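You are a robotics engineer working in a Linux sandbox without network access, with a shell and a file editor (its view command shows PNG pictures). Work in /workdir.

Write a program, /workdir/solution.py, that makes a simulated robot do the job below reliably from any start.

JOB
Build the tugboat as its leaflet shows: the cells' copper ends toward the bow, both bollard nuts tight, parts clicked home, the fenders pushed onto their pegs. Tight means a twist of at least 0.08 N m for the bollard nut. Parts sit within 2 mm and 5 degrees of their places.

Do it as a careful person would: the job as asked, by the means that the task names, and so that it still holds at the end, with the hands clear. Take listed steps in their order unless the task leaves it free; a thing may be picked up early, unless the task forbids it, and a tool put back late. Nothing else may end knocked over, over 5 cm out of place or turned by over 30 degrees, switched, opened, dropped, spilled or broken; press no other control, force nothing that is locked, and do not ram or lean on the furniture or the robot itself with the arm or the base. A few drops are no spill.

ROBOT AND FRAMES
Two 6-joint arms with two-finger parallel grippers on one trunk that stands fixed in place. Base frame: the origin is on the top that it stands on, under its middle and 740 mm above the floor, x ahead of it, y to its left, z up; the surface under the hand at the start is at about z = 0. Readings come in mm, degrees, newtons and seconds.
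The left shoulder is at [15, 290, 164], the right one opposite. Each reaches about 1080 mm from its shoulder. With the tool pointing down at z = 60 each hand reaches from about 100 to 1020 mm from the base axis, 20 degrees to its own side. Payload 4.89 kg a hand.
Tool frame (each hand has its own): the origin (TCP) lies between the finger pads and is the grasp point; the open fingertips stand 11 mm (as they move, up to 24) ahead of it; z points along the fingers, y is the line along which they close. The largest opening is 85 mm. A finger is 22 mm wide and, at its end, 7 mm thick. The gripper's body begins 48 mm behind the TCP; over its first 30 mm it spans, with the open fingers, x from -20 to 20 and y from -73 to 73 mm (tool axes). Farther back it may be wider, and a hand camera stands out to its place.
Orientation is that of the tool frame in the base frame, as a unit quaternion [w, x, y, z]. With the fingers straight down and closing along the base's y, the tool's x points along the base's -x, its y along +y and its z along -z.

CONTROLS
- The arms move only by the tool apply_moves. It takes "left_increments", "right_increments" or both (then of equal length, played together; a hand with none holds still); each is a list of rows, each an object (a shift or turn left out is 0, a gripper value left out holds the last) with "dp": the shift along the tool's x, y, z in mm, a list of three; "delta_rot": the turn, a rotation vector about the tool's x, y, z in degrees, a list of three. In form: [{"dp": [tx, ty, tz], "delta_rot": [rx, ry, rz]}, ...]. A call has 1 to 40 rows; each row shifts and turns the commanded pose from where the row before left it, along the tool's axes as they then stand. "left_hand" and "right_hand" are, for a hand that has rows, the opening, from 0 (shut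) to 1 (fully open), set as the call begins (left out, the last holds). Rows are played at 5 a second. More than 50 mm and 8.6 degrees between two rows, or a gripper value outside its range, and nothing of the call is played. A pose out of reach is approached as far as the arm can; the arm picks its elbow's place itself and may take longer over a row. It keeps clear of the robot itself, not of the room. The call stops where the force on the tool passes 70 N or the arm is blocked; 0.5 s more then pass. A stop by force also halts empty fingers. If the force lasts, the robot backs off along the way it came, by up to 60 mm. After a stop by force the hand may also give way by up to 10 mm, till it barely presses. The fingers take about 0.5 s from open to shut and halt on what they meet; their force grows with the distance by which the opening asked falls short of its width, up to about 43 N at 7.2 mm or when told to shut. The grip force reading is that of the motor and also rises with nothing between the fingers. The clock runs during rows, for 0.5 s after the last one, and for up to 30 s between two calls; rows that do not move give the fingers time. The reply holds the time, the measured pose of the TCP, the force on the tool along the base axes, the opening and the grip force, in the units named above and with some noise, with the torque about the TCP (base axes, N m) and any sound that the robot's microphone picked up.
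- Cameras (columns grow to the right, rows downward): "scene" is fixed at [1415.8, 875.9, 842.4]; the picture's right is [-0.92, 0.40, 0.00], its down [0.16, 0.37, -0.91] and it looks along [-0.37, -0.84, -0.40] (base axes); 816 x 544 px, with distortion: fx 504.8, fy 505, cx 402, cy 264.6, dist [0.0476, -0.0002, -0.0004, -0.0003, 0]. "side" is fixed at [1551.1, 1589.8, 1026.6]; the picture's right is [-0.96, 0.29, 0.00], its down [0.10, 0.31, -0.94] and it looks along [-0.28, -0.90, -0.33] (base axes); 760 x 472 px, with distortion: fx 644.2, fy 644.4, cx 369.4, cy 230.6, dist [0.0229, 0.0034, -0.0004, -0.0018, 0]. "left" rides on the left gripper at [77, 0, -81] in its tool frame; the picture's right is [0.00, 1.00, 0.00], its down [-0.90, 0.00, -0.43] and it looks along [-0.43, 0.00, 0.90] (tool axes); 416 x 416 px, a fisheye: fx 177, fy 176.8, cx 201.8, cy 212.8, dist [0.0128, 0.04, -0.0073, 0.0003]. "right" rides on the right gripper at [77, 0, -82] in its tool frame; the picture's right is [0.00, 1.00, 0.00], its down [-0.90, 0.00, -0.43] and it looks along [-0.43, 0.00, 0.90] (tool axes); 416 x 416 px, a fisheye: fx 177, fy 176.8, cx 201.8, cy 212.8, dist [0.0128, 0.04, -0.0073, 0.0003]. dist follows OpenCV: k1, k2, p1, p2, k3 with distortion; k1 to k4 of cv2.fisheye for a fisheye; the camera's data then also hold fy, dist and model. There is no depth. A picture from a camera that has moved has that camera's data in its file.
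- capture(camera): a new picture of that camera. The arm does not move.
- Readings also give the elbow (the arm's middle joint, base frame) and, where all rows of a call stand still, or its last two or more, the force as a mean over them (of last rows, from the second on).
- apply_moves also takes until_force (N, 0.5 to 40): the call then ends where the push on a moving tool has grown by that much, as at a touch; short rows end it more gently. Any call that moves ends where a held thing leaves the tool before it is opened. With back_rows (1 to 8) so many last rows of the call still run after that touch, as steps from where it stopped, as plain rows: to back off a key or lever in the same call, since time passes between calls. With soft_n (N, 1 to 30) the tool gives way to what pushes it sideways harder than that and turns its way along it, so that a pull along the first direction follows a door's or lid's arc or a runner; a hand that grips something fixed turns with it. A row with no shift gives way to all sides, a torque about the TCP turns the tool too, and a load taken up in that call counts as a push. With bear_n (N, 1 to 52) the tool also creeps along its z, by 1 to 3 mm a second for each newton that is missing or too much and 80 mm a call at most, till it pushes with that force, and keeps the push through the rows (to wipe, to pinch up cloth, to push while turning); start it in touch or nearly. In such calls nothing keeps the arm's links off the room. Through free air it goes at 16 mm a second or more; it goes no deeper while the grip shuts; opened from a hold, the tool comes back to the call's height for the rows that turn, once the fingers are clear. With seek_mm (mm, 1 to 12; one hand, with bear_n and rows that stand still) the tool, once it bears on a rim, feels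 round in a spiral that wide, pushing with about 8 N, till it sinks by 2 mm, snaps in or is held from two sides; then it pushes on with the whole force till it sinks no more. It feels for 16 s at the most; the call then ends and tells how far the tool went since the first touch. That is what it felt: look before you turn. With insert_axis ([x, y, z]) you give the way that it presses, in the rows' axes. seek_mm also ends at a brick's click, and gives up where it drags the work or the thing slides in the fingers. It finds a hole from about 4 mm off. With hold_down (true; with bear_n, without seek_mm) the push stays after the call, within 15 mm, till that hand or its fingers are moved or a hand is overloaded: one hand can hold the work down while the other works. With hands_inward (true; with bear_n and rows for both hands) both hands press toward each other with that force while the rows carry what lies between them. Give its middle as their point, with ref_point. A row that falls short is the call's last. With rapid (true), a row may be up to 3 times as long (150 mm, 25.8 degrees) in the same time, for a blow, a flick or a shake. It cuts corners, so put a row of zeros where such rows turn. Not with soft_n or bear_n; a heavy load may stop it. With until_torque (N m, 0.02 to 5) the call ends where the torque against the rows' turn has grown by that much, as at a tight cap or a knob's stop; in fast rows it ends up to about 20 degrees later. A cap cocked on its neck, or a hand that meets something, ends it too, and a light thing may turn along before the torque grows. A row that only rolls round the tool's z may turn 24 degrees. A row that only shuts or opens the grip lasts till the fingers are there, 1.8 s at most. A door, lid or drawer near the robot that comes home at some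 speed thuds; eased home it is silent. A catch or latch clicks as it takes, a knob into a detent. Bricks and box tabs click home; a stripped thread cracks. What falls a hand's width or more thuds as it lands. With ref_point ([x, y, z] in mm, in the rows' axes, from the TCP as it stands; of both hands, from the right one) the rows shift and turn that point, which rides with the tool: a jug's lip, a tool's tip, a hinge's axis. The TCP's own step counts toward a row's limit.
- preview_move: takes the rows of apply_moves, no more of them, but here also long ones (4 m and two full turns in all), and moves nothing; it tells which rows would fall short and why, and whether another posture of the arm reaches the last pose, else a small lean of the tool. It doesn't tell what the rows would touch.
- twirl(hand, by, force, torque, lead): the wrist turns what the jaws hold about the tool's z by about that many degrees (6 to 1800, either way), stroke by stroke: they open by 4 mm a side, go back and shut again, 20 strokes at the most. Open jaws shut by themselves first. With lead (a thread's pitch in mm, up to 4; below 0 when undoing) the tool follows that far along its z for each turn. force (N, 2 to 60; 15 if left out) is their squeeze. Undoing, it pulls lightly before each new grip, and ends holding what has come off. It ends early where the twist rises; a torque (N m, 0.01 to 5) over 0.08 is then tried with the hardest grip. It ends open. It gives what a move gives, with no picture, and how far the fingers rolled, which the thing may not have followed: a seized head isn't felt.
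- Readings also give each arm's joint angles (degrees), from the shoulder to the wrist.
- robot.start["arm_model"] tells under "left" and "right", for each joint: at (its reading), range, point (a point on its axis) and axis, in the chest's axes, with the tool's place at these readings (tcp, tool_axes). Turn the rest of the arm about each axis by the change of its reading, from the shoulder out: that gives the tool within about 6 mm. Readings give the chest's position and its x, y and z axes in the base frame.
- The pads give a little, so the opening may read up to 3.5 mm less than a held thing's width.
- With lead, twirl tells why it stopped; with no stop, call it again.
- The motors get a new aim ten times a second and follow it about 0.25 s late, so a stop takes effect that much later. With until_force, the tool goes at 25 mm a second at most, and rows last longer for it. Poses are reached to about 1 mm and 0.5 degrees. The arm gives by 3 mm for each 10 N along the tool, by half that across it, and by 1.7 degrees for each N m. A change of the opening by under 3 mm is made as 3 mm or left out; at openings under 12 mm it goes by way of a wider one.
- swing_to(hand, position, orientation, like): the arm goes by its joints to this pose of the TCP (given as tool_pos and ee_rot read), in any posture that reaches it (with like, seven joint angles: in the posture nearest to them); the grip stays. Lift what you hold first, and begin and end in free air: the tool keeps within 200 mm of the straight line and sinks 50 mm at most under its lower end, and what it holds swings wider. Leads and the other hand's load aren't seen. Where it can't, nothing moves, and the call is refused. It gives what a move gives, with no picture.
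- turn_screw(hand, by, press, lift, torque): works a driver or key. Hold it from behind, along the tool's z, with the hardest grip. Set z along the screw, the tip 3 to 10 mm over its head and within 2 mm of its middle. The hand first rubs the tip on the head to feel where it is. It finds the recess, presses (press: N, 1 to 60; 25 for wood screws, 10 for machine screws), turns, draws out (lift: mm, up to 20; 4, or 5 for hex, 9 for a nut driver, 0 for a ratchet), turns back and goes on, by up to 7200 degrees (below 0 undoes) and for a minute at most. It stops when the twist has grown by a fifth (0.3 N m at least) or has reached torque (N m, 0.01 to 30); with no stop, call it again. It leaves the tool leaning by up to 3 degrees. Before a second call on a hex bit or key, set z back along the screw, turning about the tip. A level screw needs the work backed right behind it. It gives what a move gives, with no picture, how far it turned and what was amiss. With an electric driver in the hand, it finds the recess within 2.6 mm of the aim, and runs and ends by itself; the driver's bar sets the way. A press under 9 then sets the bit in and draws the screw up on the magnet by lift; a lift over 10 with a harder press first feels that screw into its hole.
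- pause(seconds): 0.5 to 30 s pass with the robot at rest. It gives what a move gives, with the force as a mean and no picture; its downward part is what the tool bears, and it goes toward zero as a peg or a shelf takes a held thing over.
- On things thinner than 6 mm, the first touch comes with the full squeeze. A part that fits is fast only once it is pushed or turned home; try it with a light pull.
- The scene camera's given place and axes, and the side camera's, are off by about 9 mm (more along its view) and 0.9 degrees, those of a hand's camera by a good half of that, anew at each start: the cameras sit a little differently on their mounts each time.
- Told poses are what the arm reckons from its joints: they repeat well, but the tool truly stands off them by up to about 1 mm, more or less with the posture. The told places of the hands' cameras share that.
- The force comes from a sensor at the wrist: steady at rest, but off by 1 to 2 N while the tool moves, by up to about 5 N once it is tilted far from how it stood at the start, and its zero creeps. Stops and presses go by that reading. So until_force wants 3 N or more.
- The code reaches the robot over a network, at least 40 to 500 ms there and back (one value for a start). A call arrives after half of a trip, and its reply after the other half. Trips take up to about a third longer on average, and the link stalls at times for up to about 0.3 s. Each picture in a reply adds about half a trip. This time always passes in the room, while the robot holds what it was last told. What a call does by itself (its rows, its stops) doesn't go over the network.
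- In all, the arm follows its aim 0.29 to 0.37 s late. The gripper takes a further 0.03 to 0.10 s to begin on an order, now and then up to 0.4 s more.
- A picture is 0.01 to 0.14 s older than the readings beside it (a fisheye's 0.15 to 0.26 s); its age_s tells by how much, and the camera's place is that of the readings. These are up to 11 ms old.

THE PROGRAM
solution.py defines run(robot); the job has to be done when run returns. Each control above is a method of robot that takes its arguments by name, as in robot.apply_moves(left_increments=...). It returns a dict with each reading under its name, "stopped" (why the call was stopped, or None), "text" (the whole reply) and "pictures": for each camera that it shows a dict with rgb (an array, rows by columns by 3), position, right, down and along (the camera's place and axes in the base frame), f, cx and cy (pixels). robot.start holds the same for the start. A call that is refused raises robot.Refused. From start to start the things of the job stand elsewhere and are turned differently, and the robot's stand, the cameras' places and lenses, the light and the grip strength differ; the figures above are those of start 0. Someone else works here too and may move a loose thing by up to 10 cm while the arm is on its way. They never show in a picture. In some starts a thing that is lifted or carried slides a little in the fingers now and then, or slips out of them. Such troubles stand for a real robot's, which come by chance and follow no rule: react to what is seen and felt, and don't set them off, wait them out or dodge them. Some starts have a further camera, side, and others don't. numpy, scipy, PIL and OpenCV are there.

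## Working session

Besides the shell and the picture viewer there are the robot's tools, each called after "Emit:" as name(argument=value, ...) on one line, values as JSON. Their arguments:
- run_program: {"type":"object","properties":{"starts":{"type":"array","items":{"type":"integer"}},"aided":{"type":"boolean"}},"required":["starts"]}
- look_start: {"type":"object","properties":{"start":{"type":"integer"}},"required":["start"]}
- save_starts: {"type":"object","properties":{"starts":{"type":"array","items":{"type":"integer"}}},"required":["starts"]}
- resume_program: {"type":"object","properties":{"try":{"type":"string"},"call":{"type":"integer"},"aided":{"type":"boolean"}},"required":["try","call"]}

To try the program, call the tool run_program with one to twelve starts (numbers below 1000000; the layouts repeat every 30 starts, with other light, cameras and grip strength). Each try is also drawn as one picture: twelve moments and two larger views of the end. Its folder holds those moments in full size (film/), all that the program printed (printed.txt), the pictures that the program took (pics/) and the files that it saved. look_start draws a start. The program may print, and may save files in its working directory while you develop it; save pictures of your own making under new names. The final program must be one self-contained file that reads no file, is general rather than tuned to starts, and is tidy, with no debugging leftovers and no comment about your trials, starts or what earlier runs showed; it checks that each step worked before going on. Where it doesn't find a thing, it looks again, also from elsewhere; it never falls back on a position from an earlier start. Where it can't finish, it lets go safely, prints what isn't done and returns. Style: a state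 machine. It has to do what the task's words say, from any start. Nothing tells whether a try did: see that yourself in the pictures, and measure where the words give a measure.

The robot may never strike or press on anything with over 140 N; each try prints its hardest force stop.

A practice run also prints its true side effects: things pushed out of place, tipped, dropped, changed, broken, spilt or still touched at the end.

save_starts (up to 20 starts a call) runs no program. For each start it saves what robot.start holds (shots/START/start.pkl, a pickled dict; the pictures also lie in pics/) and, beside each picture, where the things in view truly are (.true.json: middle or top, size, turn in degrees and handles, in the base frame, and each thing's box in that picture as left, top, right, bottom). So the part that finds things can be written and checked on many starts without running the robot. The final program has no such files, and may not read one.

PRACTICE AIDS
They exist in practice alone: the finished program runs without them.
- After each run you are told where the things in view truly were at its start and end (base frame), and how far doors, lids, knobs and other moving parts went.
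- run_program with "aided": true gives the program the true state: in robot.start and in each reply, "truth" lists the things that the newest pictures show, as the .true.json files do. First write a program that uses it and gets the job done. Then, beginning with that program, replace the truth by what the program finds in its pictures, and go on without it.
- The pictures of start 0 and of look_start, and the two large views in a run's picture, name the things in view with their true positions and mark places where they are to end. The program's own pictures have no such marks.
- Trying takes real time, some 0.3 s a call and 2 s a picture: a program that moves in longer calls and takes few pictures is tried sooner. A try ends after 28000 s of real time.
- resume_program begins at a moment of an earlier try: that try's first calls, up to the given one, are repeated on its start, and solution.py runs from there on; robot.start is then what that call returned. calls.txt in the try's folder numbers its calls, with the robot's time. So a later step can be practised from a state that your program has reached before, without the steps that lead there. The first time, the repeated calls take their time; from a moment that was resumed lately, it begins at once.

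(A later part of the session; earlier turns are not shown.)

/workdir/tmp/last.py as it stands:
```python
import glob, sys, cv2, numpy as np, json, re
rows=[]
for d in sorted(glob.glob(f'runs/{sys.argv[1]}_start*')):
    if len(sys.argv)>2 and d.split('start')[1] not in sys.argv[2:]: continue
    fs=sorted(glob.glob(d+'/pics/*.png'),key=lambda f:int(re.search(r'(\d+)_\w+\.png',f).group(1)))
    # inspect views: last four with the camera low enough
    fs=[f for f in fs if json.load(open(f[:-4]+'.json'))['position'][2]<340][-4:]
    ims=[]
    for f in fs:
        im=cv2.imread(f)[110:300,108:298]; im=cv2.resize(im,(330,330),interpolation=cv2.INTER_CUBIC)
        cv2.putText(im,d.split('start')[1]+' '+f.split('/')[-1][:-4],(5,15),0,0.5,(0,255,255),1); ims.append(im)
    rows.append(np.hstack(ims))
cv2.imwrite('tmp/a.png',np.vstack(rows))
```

```bash
cd /workdir && export OMP_NUM_THREADS=1 OPENBLAS_NUM_THREADS=1 && timeout 200 python tmp/last.py 035 181 190 194 202 229; cat src/40_find.py
```

```text
# ---------------------------------------------------------------------------------------------
# Finding things
# ---------------------------------------------------------------------------------------------

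GRID, SPOTS = 3.0, 24
SURE = 0.3


@dataclass(eq=False)
class Thing:
    kind: Kind
    pose: np.ndarray

    @property
    def placed(self):
        return self.kind.shape, self.pose

    @property
    def middle(self):
        return carry(self.pose, self.kind.shape.middle)

    def overlaps(self, other):
        return any(a.kind.shape.distance(carry(inverse(a.pose), b.middle[None]))[0] < 2
                   for a, b in ((self, other), (other, self)))


def ground(points, others):
    """The level and the paint of whatever is uppermost at each point's place on the bench."""
    eye = np.append(points[:, :2].mean(0), 2e4)
    rays = unit(points * (1, 1, 0) - eye)
    depths, paints = sight(eye, rays, others)
    return np.maximum(eye[2] + depths * rays[:, 2], 0), paints


def mismatch(kind, a, b):
    """The angle between two poses of a part, leaving out the turns that don't change it."""
    twins = [a] + [a @ twin for twin in kind.twins]
    if kind.round:
        return min(angle(twin[:3, 2], b[:3, 2]) for twin in twins)
    return min(np.linalg.norm(spin(inverse(twin) @ b)) for twin in twins)


def guises(kind, pose):
    """All the poses that are the same to a part. Those of a round one begin with its y level."""
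    twins = [pose] + [pose @ twin for twin in kind.twins]
    if not kind.round:
        return twins
    return [twin @ turn(EZ, heading(-twin[2, :2]) + roll) for twin in twins for roll in range(0, 360, 15)]


def end_for_end(kind, pose):
    """A pose turned half round about the part's middle, in which it may look much the same."""
    middle = kind.shape.middle
    return pose @ shift(*middle) @ (OVER if kind.round else ABOUT) @ shift(*-middle)


def resting(kind, down, yaw):
    """The pose of a part that lies on a level surface with its middle over the origin."""
    axis = np.cross(down, -EZ)
    tip = turn(unit(axis) if axis.any() else EX, angle(np.array(down, float), -EZ))
    pose = turn(EZ, yaw) @ tip @ shift(*-kind.shape.middle)
    return shift(z=-carry(pose, kind.shape.corners)[:, 2].min()) @ pose


@functools.lru_cache(maxsize=None)
def restings(kind):
    poses = []
    for down, yaw in itertools.product(kind.downs, range(0, 360, 30)):
        pose = resting(kind, down, yaw)
        if all(mismatch(kind, pose, other) > 12 for other in poses):
            poses.append(pose)
    return poses


def unrest(kind, others):
    """A cost for steps from a pose that leave a part afloat, sunk in or leaning for no reason."""
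    def cost(pose, steps):
        points = carry(pose, kind.shape.cloud[::1 + len(kind.shape.cloud) // 250])
        levers = points - carry(pose, kind.shape.middle)
        levels, _ = ground(points - 2.5 * unit(levers * (1, 1, 0)), others)
        turns = np.radians(steps[:, 3:])
        rise = steps[:, 2:3] + turns @ np.cross(levers, EZ).T
        gap = (points[:, 2] - levels + rise).min(1) / 3
        downs = unit(np.cross(turns, EZ) - EZ) @ pose[:3, :3]
        if kind.round:
            downs = np.column_stack([np.hypot(downs[:, 0], downs[:, 1]), 0 * gap, downs[:, 2]])
        known = unit(np.array(kind.downs, float))
        known = np.vstack([known, *(carry(twin, known) for twin in kind.twins)])
        lean = np.linalg.norm(downs[:, None] - known, axis=2).min(1) / (0.6 if np.ptp(levels) > 3 else 0.12)
        return 0.15 * gap ** 2 / (1 + gap ** 2) + 0.12 * lean ** 2 / (1 + lean ** 2)
    return cost


def nearest(views, point, count):
    """The views that show a point, the closest first."""
    showing = [view for view in views if view.shows(point[None])[0]]
    return sorted(showing, key=lambda view: np.linalg.norm(view.eye - point))[:count]


def by_leaflet(points, others, margin=0.0):
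    """Which points are over or under the leaflet, whose print is easily taken for a part."""
    near = np.zeros(len(points), bool)
    for x, y, _ in (carry(inverse(pose), points).T for shape, pose in others if shape is LEAFLET.shape):
        near |= (x < margin) & (abs(y) < 210 + margin)
    return near


class Patch:
    """A stretch of the bench, and the pixels at which some views show it."""

    def __init__(self, views, middle, half, others, ceiling=22.0):
        ticks = [np.arange(m - h, m + h + 1, GRID) for m, h in zip(middle, half)]
        self.size = tuple(map(len, ticks))
        self.points = np.array(list(itertools.product(*ticks, [0.0])))
        self.points[:, 2], paints = ground(self.points, others)
        self.open = (self.points[:, 2] < ceiling) & (paints != WOOD) & ~by_leaflet(self.points, others, 8)
        self.views, self.samples = views, []
        over = self.points + 9 * EZ
        for view in views:
            seen = np.flatnonzero(view.sees(over, others) & self.open)
            weight = (200 / np.linalg.norm(over[seen] - view.eye, axis=1)) ** 4
            self.samples.append((seen, weight, view.cells(view.pixels(over[seen]))))

    def spots(self, kind, others, count=SPOTS):
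        """The likeliest places for a kind of part: where its colours show, or edges on what should be bare."""
        areas = np.bincount(kind.shape.skin[:, 7].astype(int), kind.shape.skin[:, 6])[:ANY]
        paints = np.flatnonzero(areas > 0.1 * areas.sum())[:, None]
        sums = np.tile([-0.05, 0.05, 0, 0.05], (len(self.points), 1))
        for view, (seen, weight, cells) in zip(self.views, self.samples):
            odds, bare = view.odds(paints, cells, others).max(0).clip(-1), weight * view.bare(others)[cells]
            sums[seen] += np.column_stack([weight * odds, weight, bare * view.ridges[:, cells].max(0) / 255, bare])
        sums[:, 0] /= sums[:, 1]
        sums = cv2.GaussianBlur(sums.reshape(*self.size, 4), (0, 0), 0.33 * kind.shape.radius / GRID).reshape(-1, 4)
        merit = sums[:, 0] + 2.5 * sums[:, 2] / sums[:, 3]
        spots = []
        while len(spots) < count and merit.max() > -0.5:
            spots.append(self.points[merit.argmax()])
            merit[np.linalg.norm((self.points - spots[-1])[:, :2], axis=1) < max(kind.shape.radius, 18)] = -9
        return spots


def rate(kind, pose, views, others):
    """What the pictures say for a part that lies so, and that as a share of the most they could."""
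    total, most = scores(kind.shape, pose, views, others=others)
    middle = carry(pose, kind.shape.middle[None])
    buried = any(shape.distance(carry(inverse(place), middle))[0] < 0 for shape, place in others)
    total = total[0] - most * (unrest(kind, others)(pose, np.zeros((1, 6)))[0] + buried + by_leaflet(middle, others)[0])
    return total, total / (most + 20)


def polish(kind, pose, views, others, rough=1.0):
    spread = rough * np.array([2.5, 2.5, 2.5, 8, 8, 8]) * np.repeat([1, min(1, 25 / kind.shape.radius)], 3)
    return climb(kind.shape, pose, views, spread, others, cost=unrest(kind, others))


def guesses(kind, spot, views, others, kept):
    """Unlike poses in which a part may lie at a spot, each drawn onto the pictures."""
    reach = 6 + 0.3 * min(kind.shape.radius, 50)
    ticks = np.linspace(-reach, reach, 9)
    steps = np.array(list(itertools.product(ticks, ticks, (0,), (0,), (0,), (-10, 0, 10))))
    around = spot + np.insert(circle((0, 0), 0.6 * kind.shape.radius, 8), 2, 0, axis=1)
    levels = np.unique(np.round(np.quantile(ground(around, others)[0], (0.15, 0.85)) / 4.5) * 4.5)
    scored = []
    for rest, level in itertools.product(restings(kind), levels):
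        pose = shift(*spot[:2], level) @ rest
        total, _ = scores(kind.shape, pose, views[:3], steps, others)
        scored.append((total.max(), nudge(pose, steps[total.argmax()], carry(pose, kind.shape.middle))))
    picked = []
    for _, pose in sorted(scored, key=lambda entry: -entry[0]):
        if len(picked) < kept and all(mismatch(kind, pose, other) > 25 for other in picked):
            picked.append(pose)
    return [polish(kind, pose, views, others) for pose in picked]


def identify(kind, spot, views, others, expected):
    """The pose in which a part best explains the pictures of a spot, with its rating."""
    poses = guesses(kind, spot, views, others, 4)
    poses += [polish(kind, thing.pose, views, others) for thing in expected if thing.kind is kind]
    pose = max(poses, key=lambda pose: rate(kind, pose, views, others)[0])
    pose = polish(kind, pose, views, others, 0.6)
    return *rate(kind, pose, views, others), pose


def recognise(kinds, spot, views, others, *expected):
    """For each of some kinds, the thing that explains the pictures of a spot, and its share against its rivals."""
    finds = [(identify(kind, spot, views, others, expected), kind) for kind in kinds]
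    top = max(1, *(total for (total, _, _), _ in finds))
    return [(share * max(total / top, 0) ** 2, Thing(kind, pose)) for (total, share, pose), kind in finds]


def scrutinise(thing, views, others):
    """How a thing lies, from close views: its edges have to fit and its faces to be evenly coloured."""
    kind = thing.kind
    rough = guesses(kind, thing.middle * (1, 1, 0), views, others, 14)
    poses = [polish(kind, pose, views, others, 0.6) for pose in rough] + [thing.pose]
    best = max(poses, key=lambda pose: rate(kind, pose, views, others)[0])
    poses.append(polish(kind, end_for_end(kind, best), views, others, 0.6))
    totals = np.array([rate(kind, pose, views, others)[0] for pose in poses])
    blotches = np.array([blotchiness(kind.shape, pose, views, thing.middle, 1.4 * kind.shape.radius, others)
                         for pose in poses])
    return poses[np.argmax(totals / totals.max() - 5 * blotches / len(views))]


def search(wanted, patch, others):
    """The likeliest things on a patch, up to the wanted number of each kind."""
    finds, tried = [], []

    def best(least):
        things = []
        for share, thing in sorted(finds, key=lambda find: -find[0]):
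            room = sum(other.kind is thing.kind for other in things) < wanted[thing.kind]
            if share > least and room and not any(thing.overlaps(other) for other in things):
                things.append(thing)
        return things

    total = sum(wanted.values())
    ranked = itertools.zip_longest(*(patch.spots(kind, others) for kind in wanted))
    for spot in (spot for rank in ranked for spot in rank if spot is not None):
        views = nearest(patch.views, spot, 4)
        if len(best(1.8 * SURE)) < total and len(views) > 1 and all(np.linalg.norm(spot - s) > 12 for s in tried):
            tried.append(spot)
            finds += recognise(wanted, spot, views, others)
    return best(0.3 * SURE)


def take_stock(wanted, patch, mat, others):
    """Search the rack, then group by group, so that each find explains its part of the pictures."""
    racked = []
    for slot in RACK:
        views = nearest(patch.views, (mat @ slot)[:3, 3], 4)
        pose = climb(FENDER.shape, mat @ slot, views, (1, 1, 1, 3, 3, 3), others)
        racked.append((rate(FENDER, pose, views, others)[1], pose))
    racked = sorted(racked, key=lambda find: -find[0])[:wanted[FENDER]]
    things = [Thing(FENDER, pose) for share, pose in racked if share > SURE]
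    wanted = wanted - Counter({FENDER: len(things)})
    for group in ALIKE:
        known = others + [thing.placed for thing in things]
        things += search({kind: wanted[kind] for kind in group if wanted[kind]}, patch, known)
    return things


def level_out(thing, views, others):
    """The exact pose of a thing. One that lies nearly flat on level ground lies quite flat."""
    kind, pose = thing.kind, fit(thing.kind.shape, thing.pose, views, (1, 1, 1, 3, 3, 3), others)
    points = carry(pose, kind.shape.corners)
    levels, _ = ground(points, others)
    for guise, down in itertools.product(guises(kind, pose), unit(np.array(kind.downs, float))):
        below = guise[:3, :3] @ down
        if angle(below, -EZ) < 4.5 and np.ptp(levels) < 1 and abs(points[:, 2].min() - levels[0]) < 2.5:
            pose = nudge(guise, np.r_[0, 0, 0, np.degrees(np.cross(below, -EZ))], thing.middle)
            pose = raised(pose, levels[0] - carry(pose, kind.shape.corners)[:, 2].min())
            return fit(kind.shape, pose, views, (1, 1, 0.1, 0.1, 0.1, 3), others)
    return pose


def balance(views, mat):
    """Learn a camera's colour cast from the green of the mat."""
    points = carry(mat, [(x, y, 0) for x in range(-140, 141, 10) for y in range(-300, 301, 10)])
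    colours = np.concatenate([sample(view.smooth, view.pixels(points[view.shows(points)])) for view in views])
    tints = colours / (colours.mean(1, keepdims=True) + 1)
    tint = np.median(tints, axis=0)
    tint = np.median(tints[np.linalg.norm(tints - tint, axis=1) < 0.1], axis=0)
    views[0].camera.cast = tint / tint.mean() / MAT_TINT
    for view in views:
        vars(view).pop("colours", None)


def find_boat(kind, patch, others):
    """The pose of the boat, which stands level on the mat somewhere on a patch, or None."""
    steps = np.array(list(itertools.product(range(-40, 41, 10), range(-40, 41, 10), (0,), (0,), (0,), (-10, 0, 10))))
    shape, scored, views = kind.shape, [], patch.views
    for spot, yaw in itertools.product(patch.spots(kind, others, 3), range(0, 360, 30)):
        pose = shift(*spot[:2], MAT_TOP) @ turn(EZ, yaw)
        total, _ = scores(shape, pose, views, steps, others)
        scored.append((total.max(), nudge(pose, steps[total.argmax()], carry(pose, shape.middle))))
    finds = []
    for _, pose in sorted(scored, key=lambda entry: -entry[0])[:4]:
        for reach in (15, 6):
            pose = climb(shape, pose, views, reach * np.array([1, 1, 0, 0, 0, 0.4]), others)
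        total, most = scores(shape, pose, views, others=others)
        finds.append((total[0], total[0] > 0.42 * most, pose))
    _, sure, pose = max(finds, key=lambda find: find[0], default=(0, False, None))
    return pose if sure else None


def find_fixtures(hull, views):
    """The poses of the bench's front edge, the mat and the leaflet, sought round the hull."""
    others = [(HULL.shape, hull)]
    x, y = hull[:2, 3]
    for kind, pose, spread in ((WORKMAT, shift(x + 62, y, MAT_TOP), (20, 20, 0, 0, 0, 2)),
                               (BENCHTOP, shift(x + 260, y), (40, 0, 0, 0, 0, 2)),
                               (LEAFLET, shift(x - 135, y / 2), (20, 50, 0, 0, 0, 4))):
        for rough in (1, 1, 0.4):
            pose = climb(kind.shape, pose, views, rough * np.array(spread), others)
        others.append((kind.shape, pose))
    return others
```

View /workdir/tmp/a.png

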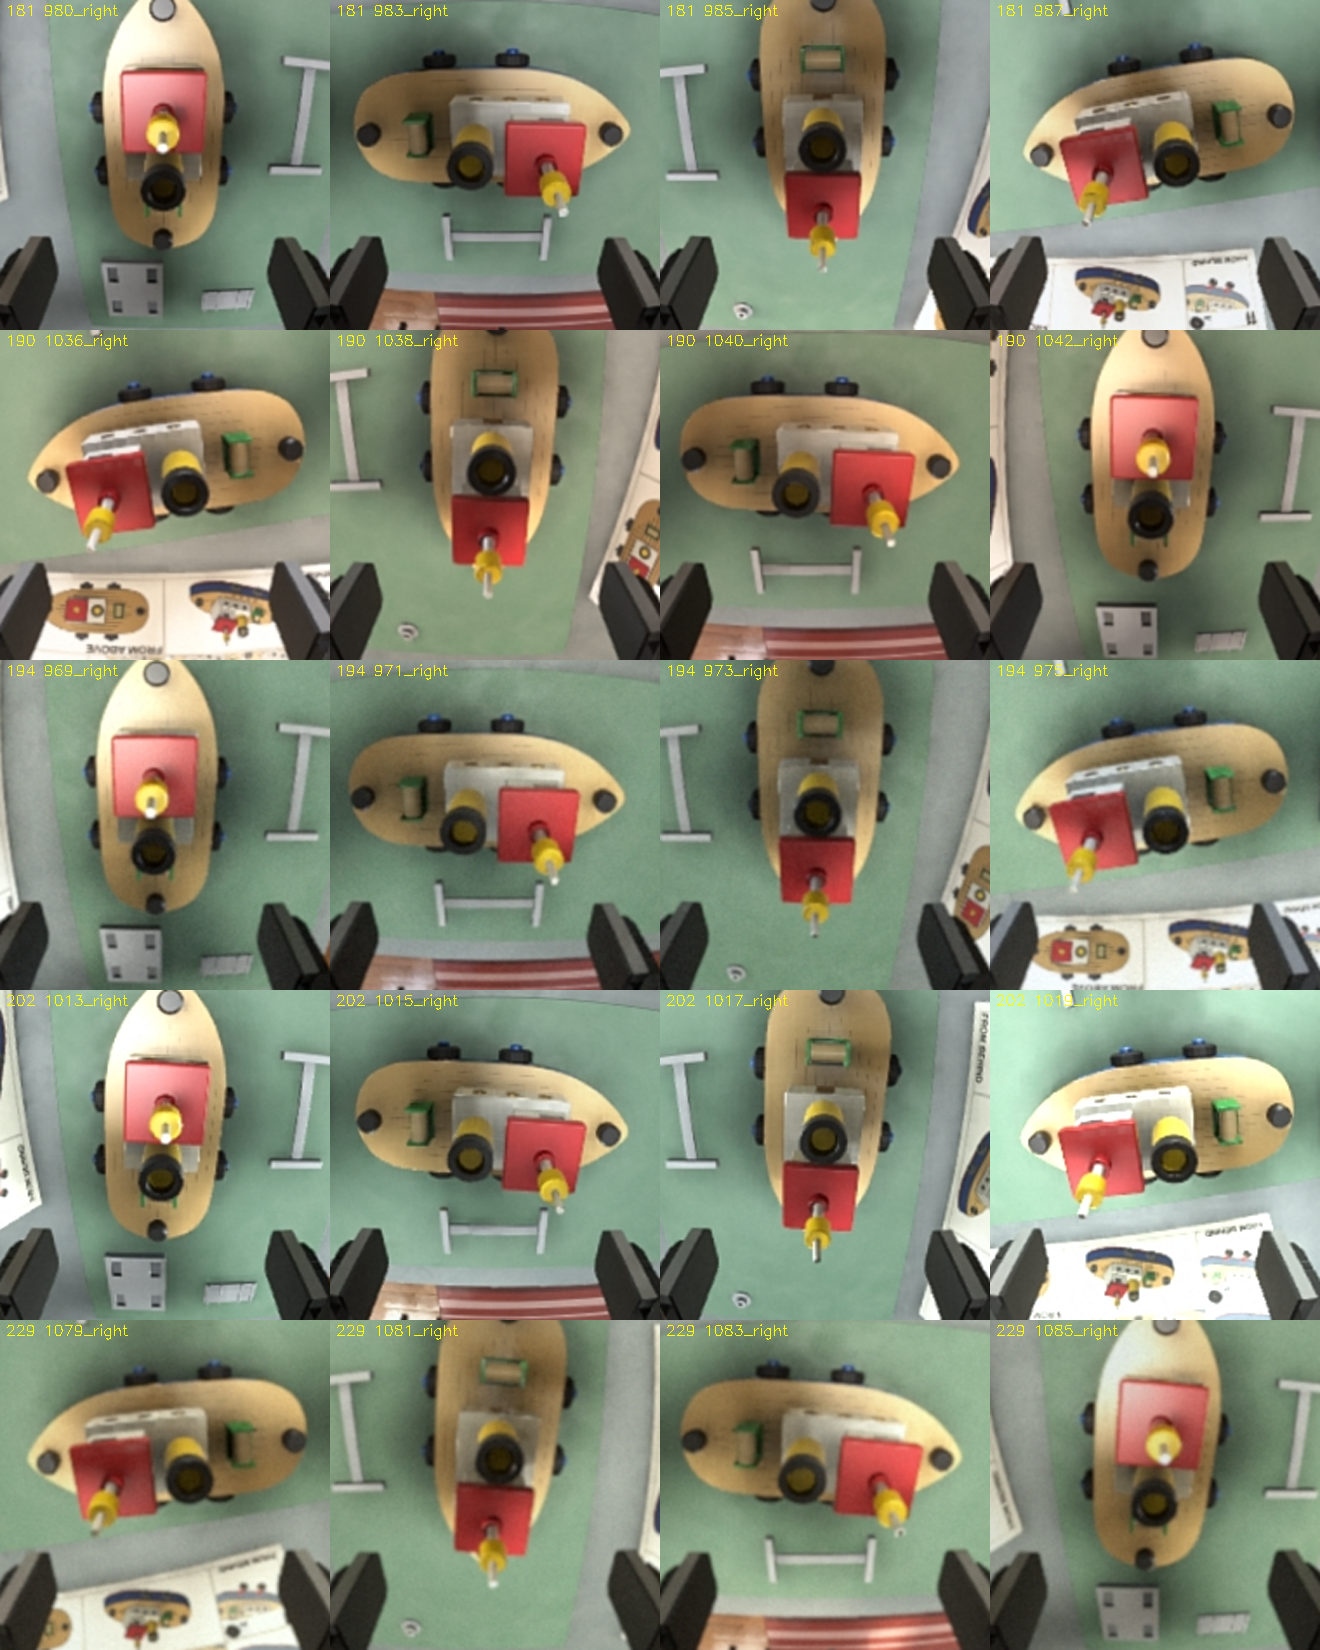

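```bash
cd /workdir && for d in runs/033_* runs/035_*; do echo $d $(ls -lt --time-style=+%H:%M $d/pics | tail -1 | awk '{print $6}') $(ls -lt --time-style=+%H:%M $d | head -2 | tail -1 | awk '{print $6}'); done; cat src/80_states.py
```

```text
runs/033_start180 00:00 19:38
runs/033_start183 00:00 19:25
runs/033_start187 00:00 19:31
runs/033_start191 00:00 19:32
runs/033_start195 00:00 19:36
runs/033_start199 00:00 18:21
runs/035_start181 00:00 23:09
runs/035_start186 00:00 22:07
runs/035_start190 00:00 23:04
runs/035_start194 00:00 23:02
runs/035_start202 00:00 23:05
runs/035_start229 00:00 23:14

# ---------------------------------------------------------------------------------------------
# The state machine
# ---------------------------------------------------------------------------------------------

MOST_SETBACKS = 16
LIGHT_PUSH, FIRM_PUSH, HARDEST_PUSH = 15.0, 30.0, 50.0
NUT_PITCH, NUT_TORQUE, NUT_LEAD = 1.5, 0.14, 20.5


class Builder(Planner):
    """Each state is a method that does one step, checks it and returns the next state."""

    def __init__(self, robot):
        super().__init__(robot)
        self.todo = list(SEATS)
        self.setbacks = self.surveys = self.presses = self.fumbles = self.proud = 0
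        self.hand = self.part = self.origin = self.fitted = self.pushed = self.doubted = self.attempt = None
        self.wide, self.leaflet_home = [], None
        self.hindered = self.tight = self.sought = self.inspected = False
        self.resume = self.wake

    @property
    def seat(self):
        return self.todo[0]

    @property
    def way(self):
        return self.boat.pose[:3, :3] @ self.seat.way

    @property
    def wanted(self):
        return Counter(seat.kind for seat in self.todo)

    def boat_but(self, seats):
        return boat_with([seat for seat in SEATS if seat not in seats])

    def handy(self, point):
        """The hand that gets over a point more easily."""
        return min(self.hands, key=lambda hand: (self.strain(hand, stance(point + 55 * EZ, 0))
                                                 + 0.3 * (hand is not self.hand), -hand.side * point[1]))

    def close_ups(self, point, back, past, slants=((-80, 22), (0, -10), (80, 22))):
        """Pictures of a place from several sides, taken by the hand that gets there best."""
        hand = self.hand = self.handy(point)
        slants = sorted(slants, reverse=bool(heading(-hand.pose[:2, 0]) > 0))
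        views = self.look(hand, [(point, yaw, tilt, (5, 0, back)) for yaw, tilt in slants], past)
        if len(views) < 2:
            views += self.look(hand, [(point, yaw, 0, (60, 0, back + 30)) for yaw in (-45, 45)])
        if len(views) < 2:
            raise Trouble("there is no room to look")
        return views

    def track_boat(self, views, shape, others):
        """Bring the boat's pose up to date."""
        finds = []
        for reach in (1, 4, 10, 35):
            pose = climb(shape, self.boat.pose, views, reach * np.array([1, 1, 0, 0, 0, 0.6]), others, 3 + reach // 4)
            pose = fit(shape, pose, views, (1, 1, 0.02, 0.01, 0.01, 1), others)
            total, most = scores(shape, pose, views, others=others)
            finds.append((total[0] * (1 - 0.001 * reach), most, pose))
            total, most, pose = max(finds, key=lambda find: find[0])
            if reach >= 10 and total > (0.2 if self.sought else 0.4) * most:
                self.boat.pose = pose
                return
        raise Strayed("the boat is not where it was")

    def seated_tool(self, back=0.0):
        """Where the tool is when the part in it stands so far short of its seat."""
        return shift(*-back * self.way) @ self.boat.pose @ self.fitted @ self.hand.grasp.tool

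    def shortfall(self):
        return float((self.seated_tool() - self.hand.pose)[:3, 3] @ self.way)

    def let_go(self, hand, way=-EZ):
        """Open the fingers a little and draw them away, first back along the way that they came."""
        load, hand.load = hand.load, None
        self.still(hand, 2, hand.grasp.width + OPEN_TO_LEAVE)
        part = Thing(load.kind, hand.pose @ load.pose)
        if way[2] > -0.5:
            self.go(hand, hand.line(hand.pose, shift(*-16 * way) @ hand.pose, 5))
        self.lift(hand, 30)
        return part

    def slide_leaflet(self, to):
        """Push the leaflet along its length with shut fingers till it stands at some y, and see that it does."""
        leaflet = self.fixtures[LEAFLET]
        for tolerance in (10, 15, 15):
            start, by = leaflet.pose, to - leaflet.pose[1, 3]
            if abs(by) < tolerance:
                return
            hand = self.right if by > 0 else self.left
            tool = shift(-72, hand.side * 210, 130) @ turn(EY, 35) @ stance(
                (0, 0, 0), -90 * hand.side, -10, (-11, 0, tip_lead(0) - 18))
            beside = shift(y=18 * hand.side) @ tool
            self.park(self.other(hand), by)
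            self.travel(hand, start @ beside @ shift(z=-60), 0)
            self.feel(hand, start @ beside)
            self.feel(hand, start @ shift(y=by) @ tool, 25)
            leaflet.pose = start @ shift(y=(inverse(start) @ hand.pose - tool)[1, 3])
            for pose in (beside, beside @ shift(z=-60)):
                self.go(hand, hand.line(hand.pose, leaflet.pose @ pose, 15))
            views = self.look(hand, [((x, leaflet.pose[1, 3] + hand.side * y, 300), 0, -30)
                                     for x, y in ((460, 150), (500, 0))])
            for rough in (1, 1, 0.4):
                leaflet.pose = climb(LEAFLET.shape, leaflet.pose, views, rough * np.array([15, 45, 0, 0, 0, 4]))
        if abs(to - leaflet.pose[1, 3]) > 25:
            raise Trouble("the leaflet does not slide")

    # Getting to know the bench

    def wake(self):
        for hand in self.hands:
            self.go(hand, hand.line(hand.pose, raised(hand.pose, max(340 - hand.pose[2, 3], 1)), 45))
        for hand in sorted(self.hands, key=lambda hand: -hand.side * hand.pose[1, 3]):
            self.travel(hand, stance((500, hand.side * 240, 340), 0), WIDEST)
        return self.find_hull

    def find_hull(self):
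        """Find the hull and the things round it roughly, from high up."""
        for x in (0, 60, -50):
            self.wide = []
            for hand in self.hands:
                for place, tilt in (((540 + x, hand.side * 180, 260), 0), ((440 + x, hand.side * 240, 300), -30)):
                    self.travel(hand, stance(place, 0, tilt))
                    self.wide.append(self.snap(hand))
            pose = find_boat(HULL, Patch(self.wide, (500, 0), (250, 400), []), [])
            if pose is not None:
                self.boat = Thing(HULL, pose)
                self.note_fixtures()
                return self.calibrate
        raise Trouble("the hull is nowhere to be seen")

    def note_fixtures(self):
        for hand in self.hands:
            balance([view for view in self.wide if view.camera is hand.camera], shift(*self.boat.pose[:3, 3] + 62 * EX))
        found = find_fixtures(self.boat.pose, self.wide)[1:]
        self.fixtures = {kind: Thing(kind, pose) for kind, (_, pose) in zip((WORKMAT, BENCHTOP, LEAFLET), found)}

    def calibrate(self):
        """Learn how each camera sits on its hand, from views all round the hull."""
        for hand in self.hands:
            point = self.boat.pose[:3, 3] + 30 * EZ
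            views = self.look(hand, [(point, -hand.side * yaw, tilt, seen_at) for yaw, tilt, seen_at in (
                (-80, 0, (30, 0, 85)), (0, 20, (10, 30, 95)), (0, -20, (50, -40, 105)), (90, 0, (0, 0, 80)),
                (80, 10, (80, 40, 95)), (130, -20, (20, -30, 90)), (170, 15, (60, 0, 110)))])
            if len(views) < 4:
                raise Trouble("there is no room to look at the hull")
            self.boat.pose = calibrate(HULL.shape, self.boat.pose, views)
            if rate(HULL, self.boat.pose, views, [])[1] < 0.5:
                raise Trouble("the views of the hull do not agree")
            self.wide += views[-1:]
        self.note_fixtures()
        self.wide, self.resume = [], self.choose
        return self.survey

    def survey(self):
        """Look the whole bench over for the parts still wanted, each time from other places."""
        mat, views = self.fixtures[WORKMAT].pose, []
        yaw, height, out = ((0, 130, 0), (70, 120, 40), (-70, 150, 80))[self.surveys % 3]
        self.surveys += 1
        for hand in sorted(self.hands, key=lambda hand: abs(hand.pose[1, 3])):
            views += self.look(hand, [((mat[0, 3] + dx * way, mat[1, 3] + hand.side * dy, 0), yaw, 0, (77, 0, height))
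                                      for dy, way in ((100, 1), (240, -1), (370 + out, 1)) for dx in (-125, 0, 125)])
        others = self.others(*self.loose)
        patch = Patch(views, mat[:2, 3] + (10, 0), (200 + out, 480 + out), others)
        self.loose, self.bumps = take_stock(self.wanted, patch, mat, others), []
        return self.choose

    def slide_needed(self):
        """How far the leaflet has to go for the arms to get to the next part, or to where it may lie."""
        places = [(thing.middle, 3 if thing.kind is self.seat.kind else 0) for thing in self.loose]
        if not any(weight for _, weight in places):
            places.append((carry(self.fixtures[WORKMAT].pose, (150, 350 * (-1) ** self.surveys, 0)), 3))

        def want(place, by):
            hand = self.left if place[1] > 0 else self.right
            room = max(self.arm_gap(hand, stance(place + 20 * EZ, 0, tilt), slid=by) for tilt in (0, -25))
            return np.clip(18 - room, 0, 60)

        if all(want(place, 0) < 8 for place, weight in places if weight):
            return 0
        slides = [0] + [by for by in range(-200, 201, 10) if abs(self.fixtures[LEAFLET].pose[1, 3] + by) < 150
                        and abs(by) > 10 and self.home(self.left if by > 0 else self.right, by)[0] > 10]
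        return min(slides, key=lambda by: sum((weight + 0.2) * want(place, by) for place, weight in places)
                   + 0.05 * abs(by) + 10 * bool(by))

    def make_room(self):
        """Slide the leaflet out of an arm's way. It is put back at the end."""
        y = self.fixtures[LEAFLET].pose[1, 3]
        self.leaflet_home = y if self.leaflet_home is None else self.leaflet_home
        self.setbacks, self.hindered = self.setbacks + 1, False
        self.slide_leaflet(y + self.slide_needed())
        return self.choose

    def seek_boat(self):
        """Seek the boat round the place where it was, from high up."""
        hand, (x, y), views = self.hand, self.boat.pose[:2, 3], []
        for dx, dy in ((40, -70), (120, 0), (40, 70)):
            self.travel(hand, stance((x + dx, y + dy, 300), 0))
            views.append(self.snap(hand))
        others = self.others(self.boat)
        pose = find_boat(self.boat.kind, Patch(views, (x, y), (150, 150), others), others)
        if pose is None:
            raise Strayed("the boat is nowhere to be seen")
        self.boat.pose, self.sought = pose, np.linalg.norm((pose - self.boat.pose)[:3, 3]) < 5
        return self.route if hand.load else self.resume

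    # Taking a part

    def choose(self):
        if not self.todo:
            return None if self.inspected else self.inspect
        parts = [thing for thing in self.loose if thing.kind is self.seat.kind]
        if self.hindered and self.slide_needed():
            return self.make_room
        if not parts:
            self.setbacks, self.hindered = self.setbacks + 2, True
        if not parts or self.bumps:
            return self.survey
        self.part = min(parts, key=lambda part: self.strain(self.handy(part.middle), stance(part.middle, 0)))
        return self.examine

    def examine(self):
        """Look at the part closely, to see what it is and how it lies."""
        part, others = self.part, self.others(self.part)
        views = self.close_ups(part.middle, 28 + 0.9 * part.kind.shape.radius, others)
        open_to = self.wanted - Counter(FENDER for thing in self.loose if thing.kind is FENDER and thing is not part)
        rivals = [kind for group in ALIKE if part.kind in group for kind in group if open_to[kind] or kind is part.kind]
        finds = recognise(rivals, part.middle * (1, 1, 0), views, others, part)
        share, self.part = max(finds, key=lambda find: find[0])
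        self.loose.remove(part)
        if share < self.part.kind.sure * (0.4 if self.doubts(self.part, 8) else 1):
            self.last_seen, self.doubted = part.middle, self.part.middle
            return self.hunt
        self.part.pose = scrutinise(self.part, views, others)
        self.part.pose = level_out(self.part, views, others)
        self.loose = [thing for thing in self.loose if not thing.overlaps(self.part)]
        self.proud, aside = self.misfit(self.part)
        if self.part.kind is self.seat.kind and aside < 3.5 and (
                self.proud < 9 if self.part.kind is NUT else self.pushed and abs(self.proud) < 3.5):
            return self.judge
        self.loose.append(self.part)
        if self.part.kind is not self.seat.kind:
            return self.choose
        if np.linalg.norm(self.part.middle - part.middle) > 25:
            self.setbacks += 1
            return self.examine
        return self.pick

    def doubts(self, part, within):
        """Whether a find at this place has been doubted once already."""
        return self.doubted is not None and np.linalg.norm(self.doubted - part.middle) < within

    def misfit(self, part):
        """How far a part stands out of its seat, and how far it is out of line with it."""
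        place = Thing(self.seat.kind, self.boat.pose @ self.seat.pose)
        off = place.middle - part.middle
        askew = np.radians(mismatch(part.kind, place.pose, part.pose)) * part.kind.shape.radius
        return off @ self.way, np.hypot(np.linalg.norm(np.cross(off, self.way)), askew)

    def hunt(self):
        """Seek a part round the place where it was last seen."""
        self.setbacks, self.resume = self.setbacks + 1, self.choose
        hand, others = self.handy(self.last_seen), self.others()
        views = self.look(hand, [((self.last_seen[0] + dx, self.last_seen[1] + dy, 0), 0, 0, (77, 0, 135))
                                 for dx, dy in ((-65, -65), (65, -65), (65, 65), (-65, 65))])
        found = search({self.seat.kind: 1}, Patch(views, self.last_seen[:2], (150, 150), others, 200), others)
        self.loose += found
        if not found:
            return self.choose
        self.part = found[0]
        return self.examine

    def pick(self):
        part, others = self.part, self.others(self.part)
        plan = self.choose_grasp(part, self.seat) if self.fumbles < 3 else None
        if plan is None:
            self.fumbles = 0
            return self.make_room if self.slide_needed() else self.clear_part
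        self.hand, grasp, part.pose = hand, _, _ = plan
        shape, tool = part.kind.shape, part.pose @ grasp.tool
        self.attempt = hand, tool
        way = way_in(tool)
        tips = carry(tool, gripper(grasp.opening).corners)[:, 2].min()
        above = carry(part.pose, shape.corners)[:, 2].max() + 10 - tips
        self.park(self.other(hand))
< truncated lines 300-354 >
... there."""
        self.pushed = self.hand, self.hand.load
        self.part = self.let_go(self.hand)
        self.proud, aside = self.misfit(self.part)
        if aside > 8:
            self.loose.append(self.part)
            raise Trouble(f"the {self.part.kind.name} sticks in the boat")
        self.fitted = inverse(self.boat.pose) @ shift(*self.proud * self.way) @ self.part.pose
        return self.judge

    def clear_part(self):
        """Nudge a part that is hemmed in out to where the fingers have room."""
        self.hand, tool, stroke = hand, _, _ = self.nudging(self.part)
        self.setbacks += 1
        self.shunned.append((hand, tool))
        self.park(self.other(hand))
        self.travel(hand, raised(tool, 18), 0)
        self.settle(hand, raised(tool, 10), 0.6)
        self.feel(hand, tool, 3)
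        self.play(hand, hand.line(hand.pose, shift(*stroke) @ hand.pose, 2), until_force=12)
        self.part.pose = shift(*0.7 * stroke) @ self.part.pose
        self.lift(hand, 30)
        return self.examine

    def hold(self, hand, load, grasp):
        hand.load, hand.grasp = load, Grasp(inverse(load.pose), grasp.width, grasp.opening)

    def route(self):
        """Take the part to its seat if the hand can set it there as it holds it."""
        cost, pose = self.seating(self.hand, self.hand.grasp, self.seat, self.others(), DETOUR + 2 * TURN_OVER)
        if pose is None or self.place_to_lay(cost)[1] is not None:
            return self.lay_down
        self.fitted = inverse(self.boat.pose) @ pose
        return self.align

    def place_to_lay(self, limit, foresee=False):
        hand, others = self.hand, self.others()
        spots = self.free_spots(hand, hand.pose[:3, 3], others)
        return self.laying(hand, hand.grasp, self.seat, spots, others, limit, foresee)

    def lay_down(self):
        """Set the part on the mat, turned toward the way that it has to stand, or else back where it first lay."""
        hand, (_, pose) = self.hand, self.place_to_lay(np.inf, foresee=True)
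        if pose is None and self.origin:
            _, pose = self.easiest(hand, hand.grasp, guises(self.origin.kind, self.origin.pose), np.inf, lambda *_: 0)
        if pose is None:
            raise Trouble(f"no room to lay the {hand.load.kind.name} down")
        self.setbacks, self.resume = self.setbacks + 1, self.choose
        tool = pose @ hand.grasp.tool
        self.shunned.append((hand, tool))
        self.travel(hand, raised(tool, 20))
        self.feel(hand, raised(tool, -1.5), 3.5)
        if hand.pose[2, 3] > tool[2, 3] + 4 and len(self.bumps) < 2:
            self.bumps.append(pose[:3, 3])
            self.lift(hand, 25)
            return self.lay_down
        self.part, self.laid = self.let_go(hand), self.laid + 1
        self.loose.append(self.part)
        return self.examine

    # Seating it

    def slip(self, view):
        """Bring the part's place in the fingers up to date. Returns how far it has slid."""
        hand, others = self.hand, self.others()
        shape, before, axes = hand.load.kind.shape, view.tool @ hand.load.pose, view.tool[:3, :3]
        pose = climb(shape, before, [view], (0.3, 0, 3, 0, 4, 0), others, axes=axes)
        (old, most), (new, _) = (scores(shape, place, [view], others=others) for place in (before, pose))
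        self.report = (new[0] - old[0]) / most, old[0] / most, (carry(pose, shape.middle) - carry(before, shape.middle)) @ axes, spin(inverse(before) @ pose)  # DEV
        if new[0] - old[0] < 0.33 * most:
            pose = before
        view.carried.append((shape, pose))
        self.hold(hand, Thing(hand.load.kind, inverse(view.tool) @ pose), hand.grasp)
        return np.linalg.norm(carry(pose, shape.corners) - carry(before, shape.corners), axis=1).max()

    def align(self):
        """Bring the part over its seat, and see how it lies in the fingers and how the boat stands."""
        hand, seat, views = self.hand, self.seat, []
        aside = 110 * self.boat.pose[:3, 1] * np.sign(self.boat.pose[0, 1]) * (seat.kind is DECK)
        for offset in (aside + 45 * EZ, 0 * EZ):
            self.travel(hand, shift(*offset) @ self.seated_tool(seat.entry + 8))
            views.append(self.snap(hand))
            if self.slip(views[-1]) > 4:
                return self.lay_down
            self.track_boat(views, self.boat.kind.shape, self.others(self.boat))
        self.presses, self.sought = 0, False
        return self.insert

    def shove(self, zero, force, **options):
        """Push the part along its way, unless it has clicked. Returns whether it sticks on the rim of its seat."""
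        if not self.clicked:
            self.bear(self.hand, self.way, force, **options)
            self.ease(self.hand, self.way, zero)
        return not self.clicked and self.shortfall() > 0.6 * self.seat.entry

    def insert(self):
        """Push the part in. The other hand backs the boat against a push from the side."""
        hand, seat = self.hand, self.seat
        if seat.kind is FENDER:
            helper, (_, pose) = self.other(hand), self.backing(hand, self.seated_tool(), seat)
            if pose is None:
                raise Trouble("the other hand can't back the boat")
            self.travel(helper, shift(*8 * self.way) @ pose, 0)
            self.settle(helper, pose, 0.6)
        self.settle(hand, self.seated_tool(min(seat.entry + 3, self.shortfall())))
        zero, self.clicked, self.pushed, self.resume = hand.force, False, (hand, hand.load), self.check
        force = {NUT: 5, SLUG: 5, FENDER: LIGHT_PUSH + 10 * self.presses}.get(seat.kind, FIRM_PUSH)
        self.feel(hand, self.seated_tool(-3))
        stuck = self.shove(zero, force) and self.shove(zero, max(force, 8), seek_mm=4)
        if seat.kind not in (NUT, FENDER) and not (stuck and seat.kind is MAST):
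            stuck = self.shove(zero, HARDEST_PUSH)
        if seat.kind is FENDER:
            self.play(helper, helper.line(helper.pose, shift(*12 * self.way) @ helper.pose, 5))
        if stuck:
            self.play(hand, hand.line(hand.pose, shift(*-(seat.entry + 5) * self.way) @ hand.pose, 4))
            raise Trouble(f"the {seat.name} does not go in")
        if seat.kind is NUT:
            return self.start_nut
        self.let_go(hand, self.way)
        return self.check

    def twirl(self, hand, degrees, torque):
        return self.note(self.robot.twirl(hand=hand.name, by=degrees, force=15, torque=torque, lead=NUT_PITCH))

    def start_nut(self):
        self.hand.load = None
        self.twirl(self.hand, 450, 0.05)
        self.proud = self.shortfall()
        return self.tighten

    def tighten(self):
        """One hand holds the deck down at the far end while the other screws the nut tight."""
        grip = stance(carry(self.boat.pose @ self.seat.pose, self.proud * EZ), 0, 0, (0, 0, NUT_LEAD))
        side = np.sign(grip[1, 3] - self.boat.pose[1, 3])
        hand = next(hand for hand in self.hands if hand.side == side)
        helper = self.other(hand)
        if hand is not self.hand or self.presses:
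            self.park(helper)
            self.travel(hand, raised(grip, 25), 32)
            self.settle(hand, grip)
        self.hand = hand
        place = carry(self.boat.pose, (-79 if self.seat.pose[0, 3] > 0 else 68, 0, DECK_TOP))
        rest = stance(place, 90 * side, 12, (11, 0, tip_lead(0)))
        self.travel(helper, raised(rest, 10), 0)
        self.feel(helper, raised(rest, -4))
        self.bear(helper, -EZ, 10, hold_down=True)
        for _ in range(4):
            stopped = self.twirl(hand, 1080, NUT_TORQUE)
            if stopped:
                break
        self.tight = "torque" in (stopped or "")
        self.lift(hand, 30)
        self.lift(helper, 30)
        return self.check

    def sitting(self, seat, place, views, others):
        """How far a part stands out of its place, or None if it isn't in line with it; and its pose."""
        shape, axes = seat.kind.shape, self.boat.pose[:3, :3]
        lined = climb(shape, place, views, np.r_[3 * np.abs(seat.way), 0, 0, 0], others, 3, axes=axes)
        lined = fit(shape, lined, views, np.r_[0.3 + np.abs(seat.way), 1, 1, 1], others, axes=axes)
        free = fit(shape, climb(shape, lined, views, (1.5, 1.5, 3, 4, 4, 4), others), views, (1, 1, 1, 2, 2, 2), others)
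        turned = fit(shape, end_for_end(seat.kind, free), views, (1, 1, 1, 2, 2, 2), others)
        shares = [total[0] / (most + 10) for total, most in (scores(shape, pose, views, others=others)
                                                             for pose in (lined, free, turned))]
        if shares.pop() > shares[1] + 0.04 and not (seat.kind.round or seat.kind.twins):
            return None, turned
        offs = [(carry(pose, shape.middle) - carry(place, shape.middle)) @ axes for pose in (lined, free)]
        askew = np.linalg.norm(np.cross(offs[1], seat.way)) > 2.5 or mismatch(seat.kind, free, place) > 12
        self.report = offs, mismatch(seat.kind, free, place), shares  # DEV
        if max(shares) < 0.12 or askew and shares[1] > shares[0] + 0.1:
            return None, free
        return -offs[0] @ seat.way, free if shares[1] > shares[0] + 0.02 else lined

    def check(self):
        """See whether the part is home."""
        seat = self.seat
        shape, place = seat.kind.shape, self.boat.pose @ seat.pose
        views = self.close_ups(carry(place, shape.middle), 50 + 0.4 * shape.radius, self.others(), ((-70, 5), (70, 5)))
        self.track_boat(views, self.boat.kind.shape if seat.kind is not DECK else self.boat_but(self.todo[1:]).shape,
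                        self.others(self.boat) + [(shape, place)] * (seat.kind is not DECK))
        self.proud, pose = self.sitting(seat, self.boat.pose @ seat.pose, views, self.others())
        self.part = Thing(seat.kind, pose)
        return self.judge

    def judge(self):
        """Tick the part off, or drive it further, or take it up again."""
        seat = self.seat
        firm = {NUT: self.tight, FENDER: True}.get(seat.kind, self.clicked or self.presses)
        if self.proud is not None and self.proud < 1.6 + 0.7 * self.presses and firm:
            return self.tick_off
        if self.proud is not None and self.presses < 2:
            self.presses += 1
            return {NUT: self.tighten, FENDER: self.regrip}.get(seat.kind, self.press)
        self.setbacks, self.resume = self.setbacks + 1, self.choose
        self.loose.append(self.part)
        return self.examine if self.proud is None else self.pick

    def regrip(self):
        """Take hold of the part again, to push it further."""
        self.hand, load = self.pushed
        hand = self.hand
        self.park(self.other(hand))
        self.travel(hand, self.seated_tool(self.proud + 16), hand.grasp.opening)
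        self.settle(hand, self.seated_tool(self.proud))
        self.still(hand, 2, 0)
        hand.load = load
        return self.insert

    def press(self):
        """Push the part home with the fingertips: shut, or astride the top of the mast."""
        hand, seat = self.hand, self.seat
        place, opening = self.boat.pose @ seat.pose, 8 * (seat.kind is MAST)
        middle, top = carry(place, seat.kind.shape.middle), carry(place, seat.kind.shape.corners)[:, 2].max()
        tool = stance(middle, 90 * -hand.side, 0, (0, 0, tip_lead(opening)))
        self.travel(hand, raised(tool, top - middle[2] + seat.entry + 3), opening)
        if not self.feel(hand, tool):
            raise Trouble(f"the fingers did not meet the {seat.name}")
        self.bear(hand, -EZ, HARDEST_PUSH)
        self.lift(hand, 30)
        return self.check

    def tick_off(self):
        self.todo.pop(0)
        self.boat.kind = self.boat_but(self.todo)
        self.setbacks = self.presses = self.laid = 0
        self.shunned, self.origin, self.pushed, self.resume = [], None, None, self.choose
        self.hindered = self.tight = self.clicked = self.sought = False
        return self.choose

    def inspect(self):
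        """Look the finished boat over from all sides. An outer part that is gone has to be fitted again."""
        point = self.boat.pose[:3, 3] + 70 * EZ
        views = self.close_ups(point, 135, (), ((-90, 0), (0, 0), (90, 0), (170, 0)))
        self.track_boat(views, self.boat.kind.shape, self.others(self.boat))
        for seat in SEATS:
            if seat.kind in (NUT, WINCH, RING, MAST, FENDER):
                others = self.others(self.boat) + [(self.boat_but([seat]).shape, self.boat.pose)]
                total, most = scores(seat.kind.shape, self.boat.pose @ seat.pose, views, others=others)
                self.todo += [seat] * bool(total[0] < -0.1 * most - 5)
        self.boat.kind, self.inspected = self.boat_but(self.todo), True
        return self.choose

    # When things go wrong, and the end

    def recover(self):
        """Draw the hands up out of whatever they met, and take the step up again."""
        self.shunned += [self.attempt] if self.attempt else []
        self.attempt = None
        for hand in self.hands:
            if hand.pose[2, 3] < 200:
                self.lift(hand, 40)
        return self.lay_down if self.hand and self.hand.load else self.resume

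    def after(self, trouble):
        """The state that follows a step that went wrong."""
        self.setbacks, self.hindered = self.setbacks + 1, not isinstance(trouble, (Slipped, Strayed))
        if isinstance(trouble, Slipped):
            self.resume = self.check if self.resume == self.check else self.hunt
        return self.seek_boat if isinstance(trouble, Strayed) else self.recover

    def set_down(self):
        """Lower what is still held onto a free place of the mat, or else where the hand is."""
        hand = self.hand
        with contextlib.suppress(Trouble):
            while hand and hand.load:
                self.lay_down()
        if hand and hand.load:
            self.feel(hand, raised(hand.pose, -hand.pose[2, 3]))
            hand.load = None
            self.still(hand, 2, hand.opening + OPEN_TO_LEAVE)
            self.lift(hand, 60)

    def put_leaflet_back(self):
        if self.leaflet_home is not None:
            self.slide_leaflet(self.leaflet_home)

    def withdraw(self):
        for hand in self.hands:
            self.park(hand)


def run(robot):
    builder = Builder(robot)
    state = builder.wake
    while state and builder.setbacks <= MOST_SETBACKS:
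        try:
            state = state()
        except (Trouble, robot.Refused) as trouble:
            print(f"Setback ({state.__name__}): {trouble}.")
            state = builder.after(trouble)
    for state in (builder.set_down, builder.put_leaflet_back, builder.withdraw):
        try:
            state()
        except (Trouble, robot.Refused) as trouble:
            print(f"Not done ({state.__name__}): {trouble}.")
    if builder.todo:
        print("Not fitted:", ", ".join(seat.name for seat in builder.todo))
```

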